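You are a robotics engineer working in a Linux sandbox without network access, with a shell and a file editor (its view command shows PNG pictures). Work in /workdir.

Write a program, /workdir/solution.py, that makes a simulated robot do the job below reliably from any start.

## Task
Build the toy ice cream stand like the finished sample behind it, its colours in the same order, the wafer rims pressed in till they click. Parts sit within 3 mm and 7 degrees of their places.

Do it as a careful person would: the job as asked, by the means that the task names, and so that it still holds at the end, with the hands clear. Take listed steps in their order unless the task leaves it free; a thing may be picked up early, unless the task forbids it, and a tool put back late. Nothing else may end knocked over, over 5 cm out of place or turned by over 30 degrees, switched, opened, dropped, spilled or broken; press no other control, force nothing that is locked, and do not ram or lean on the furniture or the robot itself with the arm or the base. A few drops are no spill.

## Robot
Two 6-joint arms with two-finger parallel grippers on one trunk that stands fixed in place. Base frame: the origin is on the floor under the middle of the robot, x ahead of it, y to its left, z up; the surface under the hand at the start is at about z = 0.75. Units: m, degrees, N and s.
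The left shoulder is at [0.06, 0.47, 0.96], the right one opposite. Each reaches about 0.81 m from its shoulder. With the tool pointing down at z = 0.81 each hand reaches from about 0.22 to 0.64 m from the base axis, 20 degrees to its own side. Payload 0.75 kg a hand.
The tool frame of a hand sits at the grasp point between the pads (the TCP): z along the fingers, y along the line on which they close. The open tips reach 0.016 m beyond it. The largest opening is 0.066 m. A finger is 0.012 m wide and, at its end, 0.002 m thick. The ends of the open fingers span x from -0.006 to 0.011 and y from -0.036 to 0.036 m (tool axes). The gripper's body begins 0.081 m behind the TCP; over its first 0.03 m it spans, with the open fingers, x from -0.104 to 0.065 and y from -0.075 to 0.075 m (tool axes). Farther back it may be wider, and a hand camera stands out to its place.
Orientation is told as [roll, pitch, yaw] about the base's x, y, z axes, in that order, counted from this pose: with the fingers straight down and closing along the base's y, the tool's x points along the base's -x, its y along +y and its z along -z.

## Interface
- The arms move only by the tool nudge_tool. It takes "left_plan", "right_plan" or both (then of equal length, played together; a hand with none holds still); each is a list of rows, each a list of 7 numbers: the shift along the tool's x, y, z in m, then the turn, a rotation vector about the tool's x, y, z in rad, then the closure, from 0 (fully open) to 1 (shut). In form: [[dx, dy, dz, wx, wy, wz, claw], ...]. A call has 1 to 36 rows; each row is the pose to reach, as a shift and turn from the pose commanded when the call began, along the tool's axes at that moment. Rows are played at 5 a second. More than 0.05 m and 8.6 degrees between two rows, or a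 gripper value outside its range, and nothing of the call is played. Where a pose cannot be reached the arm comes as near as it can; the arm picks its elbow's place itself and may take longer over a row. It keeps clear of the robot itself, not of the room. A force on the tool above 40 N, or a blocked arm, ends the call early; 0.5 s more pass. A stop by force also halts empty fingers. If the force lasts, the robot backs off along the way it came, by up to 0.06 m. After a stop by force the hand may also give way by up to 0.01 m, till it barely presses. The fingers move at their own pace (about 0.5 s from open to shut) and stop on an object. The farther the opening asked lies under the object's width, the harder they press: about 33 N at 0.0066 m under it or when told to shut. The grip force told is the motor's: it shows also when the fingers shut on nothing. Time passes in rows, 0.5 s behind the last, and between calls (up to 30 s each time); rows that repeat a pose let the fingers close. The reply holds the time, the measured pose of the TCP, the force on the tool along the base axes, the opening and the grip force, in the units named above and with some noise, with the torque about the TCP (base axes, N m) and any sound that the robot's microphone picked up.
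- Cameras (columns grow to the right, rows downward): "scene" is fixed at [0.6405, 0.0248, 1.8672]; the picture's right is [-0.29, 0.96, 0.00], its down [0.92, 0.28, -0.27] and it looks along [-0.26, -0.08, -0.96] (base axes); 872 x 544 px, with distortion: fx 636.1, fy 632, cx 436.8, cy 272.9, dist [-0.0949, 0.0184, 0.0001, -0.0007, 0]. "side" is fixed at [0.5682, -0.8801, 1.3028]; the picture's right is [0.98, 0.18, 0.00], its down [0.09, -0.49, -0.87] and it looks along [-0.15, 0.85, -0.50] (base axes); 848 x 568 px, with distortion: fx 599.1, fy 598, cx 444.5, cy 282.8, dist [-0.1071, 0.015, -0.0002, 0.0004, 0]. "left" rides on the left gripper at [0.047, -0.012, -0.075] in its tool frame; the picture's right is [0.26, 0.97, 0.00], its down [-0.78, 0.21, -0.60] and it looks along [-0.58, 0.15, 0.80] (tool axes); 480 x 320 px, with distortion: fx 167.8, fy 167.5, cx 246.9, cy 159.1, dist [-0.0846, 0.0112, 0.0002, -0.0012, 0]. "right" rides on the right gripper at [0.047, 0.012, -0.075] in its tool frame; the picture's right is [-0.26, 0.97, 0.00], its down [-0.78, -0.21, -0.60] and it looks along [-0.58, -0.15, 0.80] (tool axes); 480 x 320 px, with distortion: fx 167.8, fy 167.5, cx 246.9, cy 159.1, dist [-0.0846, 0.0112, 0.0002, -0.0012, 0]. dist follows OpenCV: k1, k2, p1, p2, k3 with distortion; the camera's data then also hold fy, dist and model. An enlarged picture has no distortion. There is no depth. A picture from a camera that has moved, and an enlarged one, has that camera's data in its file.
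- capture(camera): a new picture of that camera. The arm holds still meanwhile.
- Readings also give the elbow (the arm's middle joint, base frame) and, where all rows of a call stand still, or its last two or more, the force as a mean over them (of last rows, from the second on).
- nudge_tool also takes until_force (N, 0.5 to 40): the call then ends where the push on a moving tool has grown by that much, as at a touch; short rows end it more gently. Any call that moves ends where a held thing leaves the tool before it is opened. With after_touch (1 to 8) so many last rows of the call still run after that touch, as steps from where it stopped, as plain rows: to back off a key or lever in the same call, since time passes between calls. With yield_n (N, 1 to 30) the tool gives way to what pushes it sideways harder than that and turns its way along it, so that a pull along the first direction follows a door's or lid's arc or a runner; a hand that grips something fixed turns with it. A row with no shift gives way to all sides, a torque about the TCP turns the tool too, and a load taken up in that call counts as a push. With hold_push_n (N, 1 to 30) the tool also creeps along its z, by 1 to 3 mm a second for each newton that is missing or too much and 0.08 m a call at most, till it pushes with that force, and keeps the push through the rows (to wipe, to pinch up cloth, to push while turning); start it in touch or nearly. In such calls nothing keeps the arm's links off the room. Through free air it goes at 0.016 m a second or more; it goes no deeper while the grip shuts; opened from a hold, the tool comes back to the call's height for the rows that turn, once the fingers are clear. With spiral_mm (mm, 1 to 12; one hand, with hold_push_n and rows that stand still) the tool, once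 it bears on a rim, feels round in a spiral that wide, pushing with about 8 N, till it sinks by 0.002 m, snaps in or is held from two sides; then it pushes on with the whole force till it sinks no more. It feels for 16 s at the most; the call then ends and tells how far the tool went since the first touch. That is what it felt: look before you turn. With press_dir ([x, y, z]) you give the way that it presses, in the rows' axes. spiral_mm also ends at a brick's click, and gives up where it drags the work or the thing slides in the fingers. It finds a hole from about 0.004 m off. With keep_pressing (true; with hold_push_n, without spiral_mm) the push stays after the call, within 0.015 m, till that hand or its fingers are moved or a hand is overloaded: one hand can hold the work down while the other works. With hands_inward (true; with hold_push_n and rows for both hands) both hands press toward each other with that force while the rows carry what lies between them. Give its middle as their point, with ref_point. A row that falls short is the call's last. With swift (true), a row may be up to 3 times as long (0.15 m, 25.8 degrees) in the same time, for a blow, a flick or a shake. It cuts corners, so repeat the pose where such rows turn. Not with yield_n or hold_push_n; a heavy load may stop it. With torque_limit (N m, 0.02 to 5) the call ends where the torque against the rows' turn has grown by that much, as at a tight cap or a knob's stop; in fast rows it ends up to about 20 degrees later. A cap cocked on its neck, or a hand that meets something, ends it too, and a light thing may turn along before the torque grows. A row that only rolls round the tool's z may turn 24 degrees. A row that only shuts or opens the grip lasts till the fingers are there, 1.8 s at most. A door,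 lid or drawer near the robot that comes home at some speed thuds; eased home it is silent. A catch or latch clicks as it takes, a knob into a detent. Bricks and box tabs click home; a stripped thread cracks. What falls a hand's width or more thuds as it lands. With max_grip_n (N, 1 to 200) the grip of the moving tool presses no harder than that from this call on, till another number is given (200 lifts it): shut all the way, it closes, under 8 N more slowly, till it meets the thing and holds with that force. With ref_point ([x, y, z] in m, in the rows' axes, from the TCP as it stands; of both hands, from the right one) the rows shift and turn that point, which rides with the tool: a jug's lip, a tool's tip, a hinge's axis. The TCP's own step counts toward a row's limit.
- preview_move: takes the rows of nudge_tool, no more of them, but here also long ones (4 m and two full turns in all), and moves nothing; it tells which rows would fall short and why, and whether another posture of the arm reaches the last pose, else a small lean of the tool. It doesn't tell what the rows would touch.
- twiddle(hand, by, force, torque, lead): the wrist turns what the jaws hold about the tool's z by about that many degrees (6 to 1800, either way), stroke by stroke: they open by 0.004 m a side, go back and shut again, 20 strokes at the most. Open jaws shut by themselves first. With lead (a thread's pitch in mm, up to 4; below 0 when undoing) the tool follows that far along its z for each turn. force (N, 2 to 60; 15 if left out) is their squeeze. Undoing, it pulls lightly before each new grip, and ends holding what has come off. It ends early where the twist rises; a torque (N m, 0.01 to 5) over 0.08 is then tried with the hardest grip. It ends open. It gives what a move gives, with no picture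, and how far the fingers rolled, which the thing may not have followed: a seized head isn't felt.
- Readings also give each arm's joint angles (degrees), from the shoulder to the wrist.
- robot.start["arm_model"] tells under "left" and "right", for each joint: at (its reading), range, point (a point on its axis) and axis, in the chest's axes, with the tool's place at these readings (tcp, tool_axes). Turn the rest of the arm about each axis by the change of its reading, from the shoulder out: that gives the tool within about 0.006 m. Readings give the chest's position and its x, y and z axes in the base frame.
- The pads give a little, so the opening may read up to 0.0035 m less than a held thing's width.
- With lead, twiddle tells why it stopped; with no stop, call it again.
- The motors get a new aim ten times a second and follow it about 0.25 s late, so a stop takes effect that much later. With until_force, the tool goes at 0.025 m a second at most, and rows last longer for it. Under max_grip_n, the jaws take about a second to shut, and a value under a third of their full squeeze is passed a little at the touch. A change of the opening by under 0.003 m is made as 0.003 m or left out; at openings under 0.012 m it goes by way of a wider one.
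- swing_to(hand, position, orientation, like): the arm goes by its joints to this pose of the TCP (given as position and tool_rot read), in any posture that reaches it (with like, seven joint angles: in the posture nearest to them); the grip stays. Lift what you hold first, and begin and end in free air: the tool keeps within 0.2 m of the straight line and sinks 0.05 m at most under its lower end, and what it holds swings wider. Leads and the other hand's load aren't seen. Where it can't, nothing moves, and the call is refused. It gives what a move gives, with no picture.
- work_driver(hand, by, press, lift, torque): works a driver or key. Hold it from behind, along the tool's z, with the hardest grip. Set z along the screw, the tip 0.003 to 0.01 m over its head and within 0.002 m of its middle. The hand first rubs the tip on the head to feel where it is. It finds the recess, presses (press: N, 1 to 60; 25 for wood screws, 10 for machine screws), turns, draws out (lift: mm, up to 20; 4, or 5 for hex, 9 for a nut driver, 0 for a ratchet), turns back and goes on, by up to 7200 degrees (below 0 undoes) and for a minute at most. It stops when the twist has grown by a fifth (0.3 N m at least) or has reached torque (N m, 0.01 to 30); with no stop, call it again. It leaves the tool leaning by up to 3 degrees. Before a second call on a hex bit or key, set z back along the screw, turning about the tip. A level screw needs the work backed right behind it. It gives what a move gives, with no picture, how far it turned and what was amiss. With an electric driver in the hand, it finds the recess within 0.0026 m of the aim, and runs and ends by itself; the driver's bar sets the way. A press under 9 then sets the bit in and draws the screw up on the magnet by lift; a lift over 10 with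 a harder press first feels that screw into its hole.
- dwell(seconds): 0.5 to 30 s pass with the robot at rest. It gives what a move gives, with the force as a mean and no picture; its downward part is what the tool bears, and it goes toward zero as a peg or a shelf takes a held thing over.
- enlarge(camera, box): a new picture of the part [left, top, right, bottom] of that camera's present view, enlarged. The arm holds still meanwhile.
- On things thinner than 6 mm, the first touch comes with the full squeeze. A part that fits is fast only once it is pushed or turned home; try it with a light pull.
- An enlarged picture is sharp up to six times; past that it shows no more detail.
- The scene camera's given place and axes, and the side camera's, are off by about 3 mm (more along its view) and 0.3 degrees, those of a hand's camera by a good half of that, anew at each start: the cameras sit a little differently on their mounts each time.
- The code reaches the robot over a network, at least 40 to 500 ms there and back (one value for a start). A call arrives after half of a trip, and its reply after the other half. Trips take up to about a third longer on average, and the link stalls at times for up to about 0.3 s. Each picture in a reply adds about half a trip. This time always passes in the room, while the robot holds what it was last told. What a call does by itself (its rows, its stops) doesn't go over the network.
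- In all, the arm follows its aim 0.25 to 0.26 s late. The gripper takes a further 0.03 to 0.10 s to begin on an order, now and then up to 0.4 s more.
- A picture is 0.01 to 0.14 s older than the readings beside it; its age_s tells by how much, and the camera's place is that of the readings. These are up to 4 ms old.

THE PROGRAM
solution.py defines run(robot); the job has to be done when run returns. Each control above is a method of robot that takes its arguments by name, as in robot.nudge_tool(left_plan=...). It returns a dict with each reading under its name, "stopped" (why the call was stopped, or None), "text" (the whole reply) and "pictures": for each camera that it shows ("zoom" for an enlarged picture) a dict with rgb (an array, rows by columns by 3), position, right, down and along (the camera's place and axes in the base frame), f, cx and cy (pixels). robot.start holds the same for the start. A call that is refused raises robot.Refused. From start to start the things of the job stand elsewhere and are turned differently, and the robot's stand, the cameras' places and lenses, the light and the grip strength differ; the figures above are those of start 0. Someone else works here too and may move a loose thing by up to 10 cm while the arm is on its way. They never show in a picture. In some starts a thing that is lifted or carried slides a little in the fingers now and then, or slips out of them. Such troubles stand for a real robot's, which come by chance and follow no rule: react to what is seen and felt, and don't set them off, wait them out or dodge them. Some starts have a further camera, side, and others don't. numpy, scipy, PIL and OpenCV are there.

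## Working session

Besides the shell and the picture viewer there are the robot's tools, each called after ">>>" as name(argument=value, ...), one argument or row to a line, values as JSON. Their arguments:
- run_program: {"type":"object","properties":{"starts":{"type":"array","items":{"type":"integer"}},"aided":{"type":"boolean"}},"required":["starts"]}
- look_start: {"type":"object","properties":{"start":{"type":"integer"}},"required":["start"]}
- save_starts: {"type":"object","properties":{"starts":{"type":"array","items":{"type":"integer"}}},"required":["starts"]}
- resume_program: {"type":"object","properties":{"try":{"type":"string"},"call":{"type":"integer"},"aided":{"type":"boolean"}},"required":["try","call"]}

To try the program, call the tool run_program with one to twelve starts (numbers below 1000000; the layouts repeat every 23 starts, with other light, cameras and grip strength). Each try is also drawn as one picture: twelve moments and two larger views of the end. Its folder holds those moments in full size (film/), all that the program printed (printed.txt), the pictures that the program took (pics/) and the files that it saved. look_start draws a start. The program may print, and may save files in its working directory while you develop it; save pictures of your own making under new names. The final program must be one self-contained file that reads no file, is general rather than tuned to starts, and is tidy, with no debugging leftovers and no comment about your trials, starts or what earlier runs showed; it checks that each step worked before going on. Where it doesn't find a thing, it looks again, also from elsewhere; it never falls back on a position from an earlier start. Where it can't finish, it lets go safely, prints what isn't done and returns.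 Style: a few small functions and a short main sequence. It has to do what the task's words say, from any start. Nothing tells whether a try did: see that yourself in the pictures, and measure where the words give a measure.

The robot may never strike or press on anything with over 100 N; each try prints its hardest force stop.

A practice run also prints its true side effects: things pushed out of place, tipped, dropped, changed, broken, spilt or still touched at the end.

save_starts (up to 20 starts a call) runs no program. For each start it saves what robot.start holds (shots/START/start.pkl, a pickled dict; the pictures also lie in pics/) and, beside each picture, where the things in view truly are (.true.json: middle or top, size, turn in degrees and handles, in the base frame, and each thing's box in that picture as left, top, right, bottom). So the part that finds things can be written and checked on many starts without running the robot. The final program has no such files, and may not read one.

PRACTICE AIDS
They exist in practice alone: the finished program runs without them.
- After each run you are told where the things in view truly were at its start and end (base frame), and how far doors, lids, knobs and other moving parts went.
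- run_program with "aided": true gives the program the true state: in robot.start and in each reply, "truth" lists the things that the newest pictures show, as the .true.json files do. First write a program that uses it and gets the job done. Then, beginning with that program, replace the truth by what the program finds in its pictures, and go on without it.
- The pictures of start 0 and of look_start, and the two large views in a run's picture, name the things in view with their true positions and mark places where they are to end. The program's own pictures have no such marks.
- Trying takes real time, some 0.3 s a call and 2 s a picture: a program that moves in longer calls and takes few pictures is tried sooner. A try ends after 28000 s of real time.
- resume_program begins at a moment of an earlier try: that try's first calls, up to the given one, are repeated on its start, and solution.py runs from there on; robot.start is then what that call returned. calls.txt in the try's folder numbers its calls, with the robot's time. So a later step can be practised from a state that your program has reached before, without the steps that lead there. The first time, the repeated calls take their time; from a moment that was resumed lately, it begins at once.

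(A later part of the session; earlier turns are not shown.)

```bash
cd /workdir; grep -v in_hand runs/016*/printed.txt | cut -c1-100 | head -70
```

```text
   #84 refit base [ 0.3 -0.1  0. ][-0.  0. -0.] share 0.82
TRY (0, 0) dir [-1.  0.] [ 2.9 -1.4 17.6][-0.4 -7.1  0.1]
      #89 at [ 3.9 -2.  14.1][-0.5 -7.6 -0.2] F [ 1.8 -1.2  0.9] gap 23.0
      #90 at [ 0.6  0.9 11.2][-0.3 -7.5  0.2] F [ 6.8 -4.2 -2.7] gap 23.0
      #91 at [-0.3 -0.2 11.3][-0.3 -4.8  0.3] F [-4.4  3.2  1.7] gap 23.0
   FAIL
      #92 at [-0.2  0.2 17.5][ 0.1 -0.1  0.2] F [ 0.9 -0.8 -3.2] gap 23.0
   #94 refit base [-1.2  0.   0. ][-0.   0.   0.6] share 0.82
TRY (1.5, 0) dir [-0.5 -0.9] [ 3.2  2.7 16.7][ 6.2 -3.6 -0.2]
      #97 at [ 4.4  1.4 12.1][ 5.8 -3.9  0.1] F [-3.   1.4  5.6] gap 23.0
      #98 at [ 4.4  1.4 12.3][ 6.3 -4.   0.2] F [-4.7  7.   6.2] gap 23.0
      #99 at [ 4.6  0.8 11.9][ 3.5 -2.9  0.5] F [0.1 1.1 9. ] gap 23.0
   FAIL
      #100 at [ 0.9  1.5 12.6][0.3 0.4 0.2] F [ 1.7 -0.9 -3.1] gap 23.0
   #102 refit base [-0.6 -0.5  0. ][-0.   0.   0.2] share 0.70
TRY (0, 1.5) dir [ 0.5 -0.9] [-0.8  4.3 16.6][5.9 3.4 0.4]
      #106 at [ 1.1  3.3 11.4][5.8 3.  0.2] F [-0.6  0.4  2.6] gap 23.0
      #107 at [2.1 1.  8.2][6.2 3.5 0.1] F [-4.9  5.5  0.9] gap 23.0
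      #108 at [2.  1.2 1.6][4.  1.9 0.2] F [ 6.6 -4.6 -1.8] gap 23.0
   OK
      #109 at [-1.3  2.2 12.8][0.5 0.5 0.3] F [ 0.7  0.2 -4. ] gap 23.0
   #111 refit base [-0.7  0.3  0. ][-0.  -0.   0.4] share 0.70
TRY (-1.5, 0) dir [1. 0.] [-4.9 -1.6 17. ][-0.3  7.  -0.2]
      #116 at [-3.1 -1.6 12.2][-0.4  6.5 -0. ] F [ 1.6 -0.5  5.1] gap 23.0
      #117 at [1.3 0.8 8.5][0.  6.9 0.4] F [-6.4  3.4  1.7] gap 23.0
      #118 at [1.8 0.9 2.2][-0.   4.2 -0.1] F [ 8.1 -4.5 -2.4] gap 23.0
   OK
      #119 at [-2.3  0.7 12.9][0.2 0.5 0.2] F [ 1.4  0.7 -4.1] gap 23.0
   #121 refit base [-1.8  0.5  0. ][-0.   0.   0.9] share 0.79
TRY (0, -1.5) dir [0.5 0.9] [-1.1 -5.9 18.4][-6.7  3.4 -0.5]
      #126 at [ 1.5 -3.  12.4][-6.1  2.7 -0.2] F [0.9 0.4 3.7] gap 23.0
      #127 at [ 2.  -3.1 12.3][-6.3  2.7 -0.3] F [-0.2 -0.8  6.4] gap 23.0
      #128 at [ 2.9 -2.9 12.2][-4.   1.1 -0.3] F [-6.8  4.8  5.2] gap 23.0
   FAIL
      #129 at [-0.1  0.7 14. ][0.5 0.1 0. ] F [ 0.4  0.  -4.3] gap 23.0
   #131 refit base [-0.1  0.1  0. ][-0.   0.   0.1] share 0.79
TRY (1, 1) dir [-0.5  0.9] [ 3.2 -1.8 16.6][-5.9 -4.  -0.2]
      #136 at [ 3.9 -2.3 12.4][-6.1 -4.   0.4] F [-1.8  1.3  1.7] gap 23.0
      #137 at [1.5 0.7 9.3][-6.4 -4.1  0.1] F [ 5.2 -4.8 -0.6] gap 23.0
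      #138 at [1.1 1.6 8.4][-3.7 -2.5 -0.1] F [-3.3  3.2  0.5] gap 23.0
   OK
      #139 at [ 0.9  2.  15.1][0.3 0.3 0. ] F [ 0.4 -0.5 -3.6] gap 23.0
   #141 refit base [0.  0.2 0. ][-0.  -0.   0.1] share 0.81
TRY (-1, 1) dir [-1. -0.] [ 2.2  2.1 14.4][ 0.3 -6.9  0.3]
      #146 at [ 3.5  0.8 14. ][-0.1 -7.5 -0. ] F [1.6 0.2 2. ] gap 23.0
      #147 at [ 0.7  1.4 11.1][ 0.1 -7.7 -0.1] F [ 6.6 -4.4 -1.9] gap 23.0
      #148 at [-1.2  0.8  8.8][-0.1 -4.5  0.1] F [-3.9  4.3  1.1] gap 23.0
   OK
      #149 at [-1.3  1.2 16.8][0.1 0.2 0.1] F [ 0.4 -1.  -3.4] gap 23.0
   #151 refit base [-1.5  0.5  0. ][-0.  -0.   0.6] share 0.81
TRY (0, 0) dir [-0.5 -0.9] [ 2.2  2.3 16.7][ 6.  -3.5  0.2]
      #156 at [ 1.9  1.4 11.3][ 5.9 -3.5 -0. ] F [ 1.7 -0.8  2. ] gap 23.0
      #157 at [1.7 0.7 9.5][ 6.3 -3.4  0. ] F [-2.4  4.6  1.5] gap 23.0
      #158 at [1.3 0.9 3.2][ 3.6 -2.1  0.3] F [ 5.5 -4.1 -1.6] gap 23.0
   OK
      #159 at [-0.6  0.5 14.5][-0.   0.3 -0.1] F [ 0.1 -2.1 -3.6] gap 23.0
   #161 refit base [-1.2  0.7  0. ][-0.  -0.   0.6] share 0.79
TRY (0, 0) dir [ 0.5 -0.8] [-1.1  2.  16.8][ 5.8  3.6 -0.1]
      #165 at [ 0.2  2.4 11.2][ 5.8  3.4 -0.2] F [0.1 1.2 2.5] gap 23.0
      #166 at [1.8 1.2 7. ][6.3 4.2 0.1] F [-6.8  7.2  1.3] gap 23.0
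      #167 at [2.7 0.1 1.2][3.7 2.2 0. ] F [ 6.3 -4.2 -1.6] gap 23.0
   OK
      #168 at [-1.9  0.8 11.5][0.4 0.7 0.1] F [ 0.3  0.1 -3.8] gap 23.0
   #170 refit base [-0.9 -1.2  0. ][-0.   0.   0.6] share 0.75
TRY (1, -1) dir [1.  0.1] [-1.9 -1.  16.4][-0.5  7.   0.1]
      #173 at [ 0.1 -0.8 12.4][-0.4  6.5  0.1] F [0.1 1.5 9. ] gap 23.0
      #174 at [2.  0.8 7.9][-0.1  7.4  0. ] F [-8.3  6.1  2.7] gap 23.0
      #175 at [ 4.5 -0.1  2.1][-0.2  4.  -0.1] F [ 6.6 -3.3 -1.9] gap 23.0
   OK
      #176 at [ 1.1 -0.3 12.6][0.4 0.3 0.1] F [-0.1  0.  -2.8] gap 23.0
```

```bash
cd /workdir && wc -l src/p*.py && cat src/p1_geometry.py src/p2_pictures.py
```

```text
  263 src/p1_geometry.py
  245 src/p2_pictures.py
  191 src/p3_arm.py
  160 src/p4_finding.py
   59 src/p5_calibration.py
  183 src/p6_planning.py
  142 src/p7_world.py
  113 src/p8_job.py
 1356 total
"""Builds the toy ice cream stand like the sample behind it.

The overhead camera finds the parts.  The hand cameras tell where a hand truly is and how a part
sits in its fingers, by fitting the parts' known outlines to the picture.  Every grasp is planned
together with its placement, so that the arm can reach both and touches nothing else.
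"""
import copy
import functools
import itertools

import cv2
import numpy as np
from scipy.optimize import least_squares
from scipy.spatial.distance import cdist
from scipy.spatial.transform import Rotation

MM, DEG, TINY = 1e-3, np.pi / 180, 1e-5
TABLE = 0.75
ORIGIN, UP = np.zeros(3), np.array([0.0, 0.0, 1.0])


class Failed(Exception):
    """A step did not work out."""


# ---------------------------------------------------------------- poses

def norm(v):
    return np.linalg.norm(v, axis=-1)


def unit(v):
    return v / np.maximum(norm(v), 1e-12)[..., None]


def turn(vector):
    """Rotation matrices of rotation vectors."""
    vector = np.array(vector, float)
    return Rotation.from_rotvec(vector.reshape(-1, 3)).as_matrix().reshape(vector.shape + (3,))


def rx(angle):
    return turn(np.multiply.outer(angle, [1, 0, 0]))


def ry(angle):
    return turn(np.multiply.outer(angle, [0, 1, 0]))


def rz(angle):
    return turn(np.multiply.outer(angle, UP))


def pose(R=np.eye(3), p=(0, 0, 0)):
    T = np.zeros(np.broadcast_shapes(np.shape(R)[:-2], np.shape(p)[:-1]) + (4, 4))
    T[..., :3, :3], T[..., :3, 3], T[..., 3, 3] = R, p, 1
    return T


def shift(x=0.0, y=0.0, z=0.0):
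    return pose(p=(x, y, z))


inv = np.linalg.inv


def apply(T, points):
    """Points moved by a pose, or by each of many poses."""
    return points @ np.swapaxes(T[..., :3, :3], -1, -2) + (T[..., None, :3, 3] if T.ndim > 2 else T[:3, 3])


def twist(x, pivot=ORIGIN):
    """The motion that turns by x[3:] about the pivot and shifts by x[:3]."""
    R = turn(x[..., 3:])
    return pose(R, pivot + x[..., :3] - R @ pivot)


def untwist(T, pivot=ORIGIN):
    return np.r_[apply(T, pivot) - pivot, Rotation.from_matrix(T[:3, :3]).as_rotvec()]


def apart(A, B):
    """Distance and angle between two poses."""
    x = untwist(B @ inv(A), A[:3, 3])
    return norm(x[:3]), norm(x[3:])


def tilt_of(T):
    return np.arccos(np.clip(T[..., 2, 2], -1, 1))


def wrap(angle):
    return (angle + np.pi) % (2 * np.pi) - np.pi


# ---------------------------------------------------------------- shapes (sizes in mm)

def ring(n, radius, z, x=0):
    a = np.arange(n) * 2 * np.pi / n
    return np.c_[x + radius * np.cos(a), radius * np.sin(a), np.full(n, z)] * MM


def hexagon(flats, z, x=0):
    return ring(6, flats / np.sqrt(3), z, x)


def oblong(x0, x1, y0, y1, z):
    return np.array([(x1, y1, z), (x0, y1, z), (x0, y0, z), (x1, y0, z)]) * MM


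def octagon(length, width, cut, z):
    a, b = length / 2, width / 2
    half = [(a, b - cut), (a - cut, b), (cut - a, b), (-a, b - cut)]
    return np.array([(s * x, s * y, z) for s in (1, -1) for x, y in half]) * MM


class Solid:
    """A convex body through a stack of outlines.  An edge is its two ends and two face normals."""

    def __init__(self, *outlines):
        V = np.array(outlines)
        W = np.roll(V, -1, 1)
        side = unit(np.cross(W[1:] - V[:-1], V[1:] - W[:-1]))
        cap = np.broadcast_to(UP, V[:1].shape)
        faces = np.concatenate([-cap, side, cap])
        normals = np.vstack([-UP, side.reshape(-1, 3), UP])
        anchors = np.vstack([V[0, 0], V[:-1].reshape(-1, 3), V[-1, 0]])
        self.normals, self.offsets = normals, (normals * anchors).sum(1)
        self.corners = V.reshape(-1, 3)
        self.middle = self.corners.mean(0)
        self.radius = norm(self.corners - self.middle).max()
        self.edges = np.concatenate([np.stack([V, W, faces[:-1], faces[1:]], 2).reshape(-1, 4, 3),
                                     np.stack([V[:-1], V[1:], side, np.roll(side, 1, 1)], 2).reshape(-1, 4, 3)])

    def distance(self, points):
        return (points @ self.normals.T - self.offsets).max(-1)


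def box(x0, x1, y0, y1, z0, z1):
    return Solid(oblong(x0, x1, y0, y1, z0), oblong(x0, x1, y0, y1, z1))


def lathe(n, *profile):
    return Solid(*[ring(n, radius, z) for radius, z in profile])


def hexagonal(*profile):
    return Solid(*[hexagon(flats, z) for flats, z in profile])


def hole_edges(outline):
    ends, up = np.roll(outline, -1, 0), np.broadcast_to(UP, outline.shape)
    return np.stack([outline, ends, up, unit(np.cross(up, ends - outline))], 1)


class Shape:
    """Solids with holes in their top, and points along the edges that show in pictures."""

    def __init__(self, solids, holes=(), step=2.5, top_only=False):
        self.solids, self.holes = solids, holes
        self.corners = np.vstack([s.corners for s in solids])
        self.middle = (self.corners.min(0) + self.corners.max(0)) / 2
        self.radius = norm(self.corners - self.middle).max()
        E = np.concatenate([s.edges for s in solids] + [hole_edges(h) for h in holes])
        if top_only:
            E = E[E[:, :2, 2].min(1) > self.corners[:, 2].max() - 1e-5]
        counts = np.maximum(1, np.round(norm(E[:, 1] - E[:, 0]) / (step * MM))).astype(int)
        t = np.concatenate([(np.arange(n) + .5) / n for n in counts])[:, None]
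        E = np.repeat(E, counts, 0)
        self.points, self.along = E[:, 0] * (1 - t) + E[:, 1] * t, unit(E[:, 1] - E[:, 0])
        self.faces = E[:, 2:]
        self.sharp = (E[:, 2] * E[:, 3]).sum(1) < .7
        self.skin = self.surface_points()

    def distance(self, points):
        return np.min([s.distance(points) for s in self.solids], 0)

    def surface_points(self, cell=6 * MM):
        """Points about a cell apart all over the surface, for keeping clear of it."""
        low, high = self.corners.min(0), self.corners.max(0)
        grid = np.stack(np.meshgrid(*[np.linspace(a, b, int((b - a) / cell) + 2) for a, b in zip(low, high)]), -1)
        found = [self.corners]
        for solid in self.solids:
            P = grid.reshape(-1, 3)
            P = P[np.abs(solid.distance(P)) < cell * .7]
            for _ in range(3):
                gaps = P @ solid.normals.T - solid.offsets
                P = P - solid.normals[gaps.argmax(1)] * gaps.max(1)[:, None]
            found.append(P)
        P = np.vstack(found)
        return P[np.unique(np.round(P / (cell * .6)), axis=0, return_index=True)[1]]


SOCKET_X, CONE_X = 108, 68
SHAPES = {
    'base': Shape([Solid(octagon(260, 92, 12, 0), octagon(260, 92, 12, 16))],
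                  [hexagon(25, 16, x) for x in (-SOCKET_X, SOCKET_X)], 4, top_only=True),
    'deck': Shape([Solid(octagon(244, 55.8, 8, 0), octagon(244, 55.8, 8, 10))],
                  [hexagon(36, 10, x) for x in (-CONE_X, 0, CONE_X)]
                  + [ring(16, 6.8, 10, x) for x in (-SOCKET_X, SOCKET_X)], 4),
    'pillar': Shape([hexagonal((23.8, 0), (23.8, 63.2), (22.5, 63.9)), lathe(16, (6, 63.9), (6, 77), (4.05, 80))]),
    'cone': Shape([hexagonal((1.6, 0), (47.5, 69.5))], [hexagon(42, 69.5)]),
    'rim': Shape([hexagonal((34.8, 0), (41.6, 8.4)), hexagonal((50.9, 8.4), (50.9, 16), (49, 17))],
                 [ring(16, 8.5, 17)]),
    'scoop': Shape([lathe(24, *[(22.85 * np.cos(a), 28.9 + 22.85 * np.sin(a)) for a in np.arange(-24, 90, 12) * DEG]),
                    lathe(22, *[(np.tile([r + tooth, r - tooth], 11), z)
                                for r, tooth, z in ((21.1, 1, 14.05), (23.5, 1.15, 17), (23.3, .8, 23), (22, 0, 26))]),
                    lathe(16, (4.55, 0), (6.35, 2), (6.35, 14.05))], step=3),
    'rack': Shape([box(-108, 108, -28, 28, 56, 66), box(-108, 108, -42, 42, 0, 6),
                   box(-108, -98, -28, 28, 6, 56), box(98, 108, -28, 28, 6, 56)],
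                  [hexagon(36, 66, x) for x in (-CONE_X, 0, CONE_X)], 5),
    'board': Shape([box(-108, 108, -32, 32, 0, 19)], [ring(16, 7, 19, x) for x in (-CONE_X, 0, CONE_X)], 5),
    'plinth': Shape([box(-145, 145, -55, 55, 0, 50)], step=6),
}


TIP = 16.5 * MM


@functools.cache
def hand_shape(gap):
    """The gripper in its tool frame, with the fingertips this many mm apart."""
    sections = [(-70, -24, 29, 8.2, 26), (-48, -23, 29, 6.1, 25.5), (-20, -13.5, 19, 3.5, 17.5), (16.5, -.5, 10, 0, 2)]
    fingers = [Solid(*[oblong(x0, x1, *sorted((s * (gap / 2 + y0), s * (gap / 2 + y1))), z) for z, x0, x1, y0, y1 in sections])
               for s in (1, -1)]
    pads = [box(-6, 6, y, y + 3, -16, 16) for y in (gap / 2, -gap / 2 - 3)]
    return fingers + pads + [box(-24, 24, -79, 79, -96, -65), box(-38, 34, -64, 64, -100, -86), box(20, 69, -29, 29, -96, -61),
                             box(-113, -30, -28, 28, -140, -86), box(-39, 29, -39, 39, -225, -96)]


class Thing:
    def __init__(self, kind, T, colour=None):
        self.kind, self.T, self.shape = kind, T, SHAPES[kind]
        self.colour = colour or COLOUR_OF[kind]

    @property
    def middle(self):
        return apply(self.T, self.shape.middle)

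    def at(self, T):
        return Thing(self.kind, T, self.colour)


COLOUR_OF = {'base': 'white', 'deck': 'teal', 'pillar': 'red', 'cone': 'brown', 'rim': 'tan',
             'rack': 'wood', 'board': 'wood', 'plinth': 'wood'}
FLAVOURS = ('pink', 'green', 'purple')

# Where each part belongs, in the frame of the base.
PILLAR_Z, DECK_Z, CONE_Z, RIM_Z, SCOOP_Z = np.array([4, 68, 26, 87.1, 89.7]) * MM


def place_of(kind, slot):
    across = {'pillar': SOCKET_X, 'deck': 0}.get(kind, CONE_X) * slot * MM
    return shift(across, 0, {'pillar': PILLAR_Z, 'deck': DECK_Z, 'cone': CONE_Z, 'rim': RIM_Z, 'scoop': SCOOP_Z}[kind])


def sample_things(T, flavours=('any',) * 3):
    """The finished stand on its plinth."""
    base = T @ shift(z=50 * MM)
    things = [Thing('plinth', T), Thing('base', base)]
    things += [Thing(kind, base @ place_of(kind, slot)) for kind, slots in
               (('pillar', (-1, 1)), ('deck', (0,)), ('cone', (-1, 0, 1)), ('rim', (-1, 0, 1))) for slot in slots]
    return things + [Thing('scoop', base @ place_of('scoop', slot), f) for slot, f in zip((-1, 0, 1), flavours)]


# ---------------------------------------------------------------- pictures

# log(red/green), log(blue/green) and log brightness against the table's; spread of the brightness below and above
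PALETTE = {
    'table': (0, 0, 0, .6, .15), 'shade': (-.03, .1, -1.2, .7, .5), 'mat': (-.24, .03, -.1, .5, .3),
    'white': (-.05, .1, .25, .12, .3), 'teal': (-.8, .17, -.5, .6, .4), 'red': (.95, -.03, -.85, .6, .4),
    'brown': (.42, -.15, -1.1, 1., .25), 'tan': (.15, -.27, -.18, .3, .25), 'wood': (.2, -.19, -.55, .6, .17),
    'pink': (.46, .3, -.15, .6, .3), 'green': (-.45, -.24, -.25, .45, .3), 'purple': (.24, .73, -.45, .6, .4),
    'toy': (-.66, -.52, -.8, .6, .3), 'yellow': (.08, -1.1, -.5, .6, .4),
}
BACKGROUND = ('table', 'shade', 'mat')


def kindred(colour):
    return {'tan': ('tan', 'wood'), 'wood': ('tan', 'wood'), 'any': FLAVOURS}.get(colour, (colour,))


def colour_shares(rgb, table):
    """For each pixel, how likely it is to be of each colour of the palette."""
    rel = np.log(rgb + 3) - np.log(table + 3).astype(np.float32)
    u, v, bright = rel[..., 0] - rel[..., 1], rel[..., 2] - rel[..., 1], rel.mean(-1)
    grain = .035 + 1.2 / (rgb.mean(-1) + 8)
    odds = {}
    for name, (cu, cv, level, below, above) in PALETTE.items():
        size = float(np.hypot(cu, cv))
        a, b = (cu / size, cv / size) if size else (1, 0)
        along, across = grain + .2 * size, grain + .07 * size
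        far = (((u - cu) * a + (v - cv) * b) / along) ** 2 + (((v - cv) * a - (u - cu) * b) / across) ** 2
        far += ((bright - level) / np.where(bright < level, np.float32(below), np.float32(above))) ** 2
        odds[name] = (1 + far / 8) ** -5.5 / (along * across * (below + above))
    total = sum(odds.values())
    return {name: share / total for name, share in odds.items()}


class View:
    """A picture.  T is its camera's pose, q the joint angles of a hand camera's arm, blind what the fingers hide."""

    def __init__(self, picture, camera=None):
        self.rgb = picture['rgb'].astype(np.float32)
        self.size = np.array(self.rgb.shape[1::-1])
        U, _, Vt = np.linalg.svd(np.c_[picture['right'], picture['down'], picture['along']])
        self.T = pose(U @ Vt, picture['position'])
        self.focal = np.array([picture['f'], picture.get('fy', picture['f'])])
        self.centre = np.array([picture['cx'], picture['cy']])
        self.dist = np.array(picture.get('dist', np.zeros(5)), float)
        self.camera, self.q = camera, None
        self.table, self.blind, self.memory = camera and camera.table, np.zeros(self.rgb.shape[:2], np.uint8), {}

    @property
    def eye(self):
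        return self.T[:3, 3]

    def project(self, points):
        Q = (points - self.eye) @ self.T[:3, :3]
        depth = np.maximum(Q[..., 2], 1e-3)
        x, y = np.clip(Q[..., 0] / depth, -3, 3), np.clip(Q[..., 1] / depth, -3, 3)
        r = x * x + y * y
        k1, k2, p1, p2, _ = self.dist
        k = 1 + k1 * r + k2 * r * r
        bent = np.stack([x * k + 2 * p1 * x * y + p2 * (r + 2 * x * x), y * k + p1 * (r + 2 * y * y) + 2 * p2 * x * y], -1)
        return bent * self.focal + self.centre

    def ground(self, pixels, z):
        """The points at height z that these pixels show."""
        flat = (np.reshape(pixels, (-1, 1, 2)) - self.centre) / self.focal
        flat = cv2.undistortPoints(flat, np.eye(3), self.dist)[:, 0]
        rays = np.c_[flat, np.ones(len(flat))] @ self.T[:3, :3].T
        return self.eye + rays * ((z - self.eye[2]) / rays[:, 2])[:, None]

    def shows(self, pixels, margin=3):
        inside = ((pixels > margin) & (pixels < self.size - 1 - margin)).all(-1)
        return inside & (self.lookup(self.blind, pixels) == 0)

    def lookup(self, image, pixels):
        index = np.clip(np.round(pixels), 0, self.size - 1).astype(int)
        return image[index[..., 1], index[..., 0]]

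    def scale(self, point):
        """Pixels to the metre at this point."""
        return self.focal[0] / norm(point - self.eye)

    def share(self, *colours):
        """How likely each pixel is to be of one of these colours."""
        if 'shares' not in self.memory:
            self.memory['shares'] = colour_shares(cv2.GaussianBlur(self.rgb, (0, 0), .7), self.table)
        if colours not in self.memory:
            self.memory[colours] = sum(self.memory['shares'][colour] for colour in colours)
        return self.memory[colours]

    def around(self, pixel, factor, size):
        """A smaller view, scaled by factor, with this pixel in its middle."""
        part = copy.copy(self)
        part.size = np.array(size)
        offset = part.size // 2 - pixel * factor
        part.focal, part.centre = self.focal * factor, self.centre * factor + offset
        part.blind = np.zeros(part.size[::-1], np.uint8)
        return part

    def lit(self, things):
        """Takes the colour of the bare table top as the measure of all colours, if enough of it shows."""
        grid = np.stack(np.meshgrid(np.arange(.26, .7, .012), np.arange(-.42, .42, .012), [TABLE]), -1).reshape(-1, 3)
        pixels = self.project(grid)
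        colours = self.lookup(self.rgb, pixels[self.shows(pixels) & ~hidden(grid, self.eye, things, .01)])
        if len(colours) < 150:
            colours = self.rgb[self.blind == 0] if self.table is None else np.array([self.table])
        self.table = self.camera.table = np.median(colours[colours[:, 1] >= np.percentile(colours[:, 1], 35)], 0)
        return self

    def paint(self, solids, T, mask=None):
        """The mask of what these solids cover."""
        mask = np.zeros_like(self.blind) if mask is None else mask
        for solid in solids:
            points = apply(T, np.linspace(solid.edges[:, 0], solid.edges[:, 1], 4).reshape(-1, 3))
            points = points[(points - self.eye) @ self.T[:3, 2] > .005]
            if len(points):
                cv2.fillConvexPoly(mask, cv2.convexHull(np.round(self.project(points) * 4).astype(np.int32)), 1, shift=2)
        return mask


def hidden(points, eye, things, grow=0.0):
    """Which of the points lie behind one of the things."""
    out = np.zeros(len(points), bool)
    for thing in things:
        back = inv(thing.T)
        P = apply(back, points)
        rays = apply(back, eye) - P
        length, rays = norm(rays), unit(rays)
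        for solid in thing.shape.solids:
            nearest = P + rays * np.clip(((solid.middle - P) * rays).sum(1), 0, length)[:, None]
            i = np.flatnonzero(norm(nearest - solid.middle) < solid.radius + grow)
            if len(i):
                slope = rays[i] @ solid.normals.T
                t = (solid.offsets + grow - P[i] @ solid.normals.T) / np.where(np.abs(slope) < 1e-9, 1e-9, slope)
                out[i] |= np.where(slope < 0, t, 0).max(1) < np.minimum(np.where(slope >= 0, t, 9).min(1), length[i])
    return out


class Outline:
    """The edge points of a thing that a view should show: each with its pixel, its outward normal
    in the picture, and whether it borders on the background (else it is a crease)."""

    def __init__(self, thing, view, others=()):
        shape, R = thing.shape, thing.T[:3, :3]
        facing = (unit(apply(inv(thing.T), view.eye) - shape.points)[:, None] * shape.faces).sum(2)
        turning = facing.prod(1) < 0
        i = np.flatnonzero(turning | (shape.sharp & (facing.min(1) > .2)))
        i = i[view.shows(view.project(apply(thing.T, shape.points[i])))]
        points = apply(thing.T, shape.points[i])
        seen = ~hidden(points, view.eye, [thing], -.2 * MM) & ~hidden(points, view.eye, others, .7 * MM)
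        i, self.points = i[seen], points[seen]
        self.pixels = view.project(self.points)
        along = view.project(self.points + shape.along[i] @ R.T * 1e-4) - self.pixels
        self.length = np.clip(norm(along) / 1e-4 / view.scale(self.points), 0, 1)
        outward = view.project(self.points + shape.faces[i].sum(1) @ R.T * 1e-4) - self.pixels
        normals = unit(along)[:, ::-1] * [1, -1]
        self.normals = normals * np.where((outward * normals).sum(1) < 0, -1, 1)[:, None]
        beyond = self.points + unit(self.points - view.eye) * .15
        before_itself = hidden(beyond + unit(shape.faces[i].sum(1) @ R.T) * 2 * MM, view.eye, [thing])
        self.border = turning[i] & ~before_itself
        self.colours = ('red', 'brown') if thing.colour == 'red' else kindred(thing.colour)
        if thing.kind == 'base':
            self.border[:] = True

    def measure(self, view, reach):
        """How far along each normal the edge truly lies, and how clearly it shows (0 to 1)."""
        steps = np.arange(-reach - 2.5, reach + 2.6, .5)
        sideways = self.normals[:, ::-1] * [1, -1]
        lines = (self.pixels[:, None] + steps[:, None] * self.normals[:, None]).astype(np.float32)

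        def read(image, side=0):
            return cv2.remap(image, lines + side * sideways[:, None].astype(np.float32), None, cv2.INTER_LINEAR,
                             borderMode=cv2.BORDER_REPLICATE)

        profile = sum(read(view.rgb, side) for side in (-1, 0, 1)) / 3
        slope = norm(profile[:, 5:-2] - profile[:, 2:-5])
        own = read(view.share(*self.colours))
        inner, outer = np.maximum(own[:, :-7], own[:, 1:-6]), np.minimum(own[:, 7:], own[:, 6:-1])
        fitting = np.where(self.border[:, None], inner * (1 - .85 * outer), .5 * np.maximum(inner, outer) * (reach < 4))
        places = (steps[3:-4] + steps[4:-3]) / 2
        left, mid, right = slope[:, :-2], slope[:, 1:-1], slope[:, 2:]
        clear = (mid >= np.maximum(left, right)) * (fitting[:, 1:-1] * mid ** 2 / (mid ** 2 + 12 ** 2))
        best = (clear * np.exp(-.5 * (places[1:-1] / (reach + 1)) ** 2) * mid ** .3).argmax(1)
        left, mid, right, clear = (a[np.arange(len(a)), best] for a in (left, mid, right, clear))
        return places[1:-1][best] + .25 * (left - right) / np.minimum(left - 2 * mid + right, -1e-6) * (clear > 0), clear


def edge_rows(thing, view, others, reach, motions):
    """One row for each edge point: how far the motions (each of size TINY) shift it in the picture, how far
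    it is off, its weight, and whether it is on the border and shows clearly."""
    line = Outline(thing, view, [t for t in others if t is not thing])
    if not len(line.points):
        return np.zeros((0, len(motions) + 4))
    slopes = ((view.project(apply(motions, line.points)) - line.pixels) * line.normals).sum(2).T / TINY
    offsets, clear = line.measure(view, reach)
    density = np.clip(view.scale(line.points) * line.length * MM, .05, 1)
    return np.c_[slopes, offsets, clear * density, line.border, clear > .15]


def best_step(rows, reach, spread, so_far):
    """The step that fits most of the rows, and which of them it fits."""
    J, offsets, weights = rows[:, :-4], rows[:, -4], rows[:, -3]
    x, prior = np.zeros(len(spread)), np.diag(1 / np.square(spread))
    for width in (reach, reach * .6, reach * .4, reach * .4):
        w = weights / (1 + ((offsets - J @ x) / width) ** 2) ** 2 / (.5 + .15 * reach) ** 2
        x = np.linalg.solve(J.T @ (J * w[:, None]) + prior, J.T @ (w * offsets) - prior @ so_far)
    return x, (np.abs(offsets - J @ x) < 1.2) & (rows[:, -1] > 0)


def align(things, views, frame, spread, others=(), reaches=(6, 4, 3, 2, 1.5), start=np.eye(4)):
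    """The motion that lays the things' edges on those in the views; spread says how far it is expected to go,
    along and about the frame's axes.  Also returned: the share of their border that was found in place."""
    motion, jolts = start, frame @ twist(np.eye(6) * TINY) @ inv(frame)
    for reach in reaches:
        moved = [t.at(motion @ t.T) for t in things]
        rows = np.vstack([edge_rows(thing, view, moved + list(others), reach, jolts) for view in views for thing in moved])
        x, found = best_step(rows, reach, spread, untwist(inv(frame) @ motion @ frame))
        motion = frame @ twist(x) @ inv(frame) @ motion
    return motion, (found * rows[:, -2]).sum() / max(rows[:, -2].sum(), 15)


def rough_align(things, view, pivot, spread, others=(), rounds=4, tries=600):
    """A first guess for align where the things may be far off: the motion, among many drawn from
    the spread, that puts their colours inside their outlines and other colours outside."""
    rng = np.random.default_rng(0)
    best, width = np.zeros(6), np.array(spread, float)
    for _ in range(rounds):
        moved = [t.at(twist(best, pivot) @ t.T) for t in things]
        draws = best + np.vstack([np.zeros(6), rng.normal(size=(tries, 6)) * width])
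        motions = twist(draws, pivot) @ inv(twist(best, pivot))
        score = -.3 * np.square(draws / spread).sum(1)
        for thing in moved:
            line = Outline(thing, view, [t for t in moved if t is not thing] + list(others))
            i = np.flatnonzero(line.border)
            i = i[::len(i) // 50 + 1]
            if len(i):
                blur = np.clip(norm(width[:3]) * view.scale(thing.middle) * .15 + norm(width[3:]) * 12, 1, 5)
                own = cv2.GaussianBlur(view.share(*line.colours), (0, 0), blur)
                pixels, step = view.project(apply(motions, line.points[i])), line.normals[i] * (1 + blur)
                gain = view.lookup(own, pixels - step) - view.lookup(own, pixels + step)
                score += (gain * view.shows(pixels)).sum(1)
        elite = draws[np.argsort(-score)[:12]]
        best, width = elite[0], np.maximum(elite.std(0) * .6, width * .4)
    return twist(best, pivot)
```

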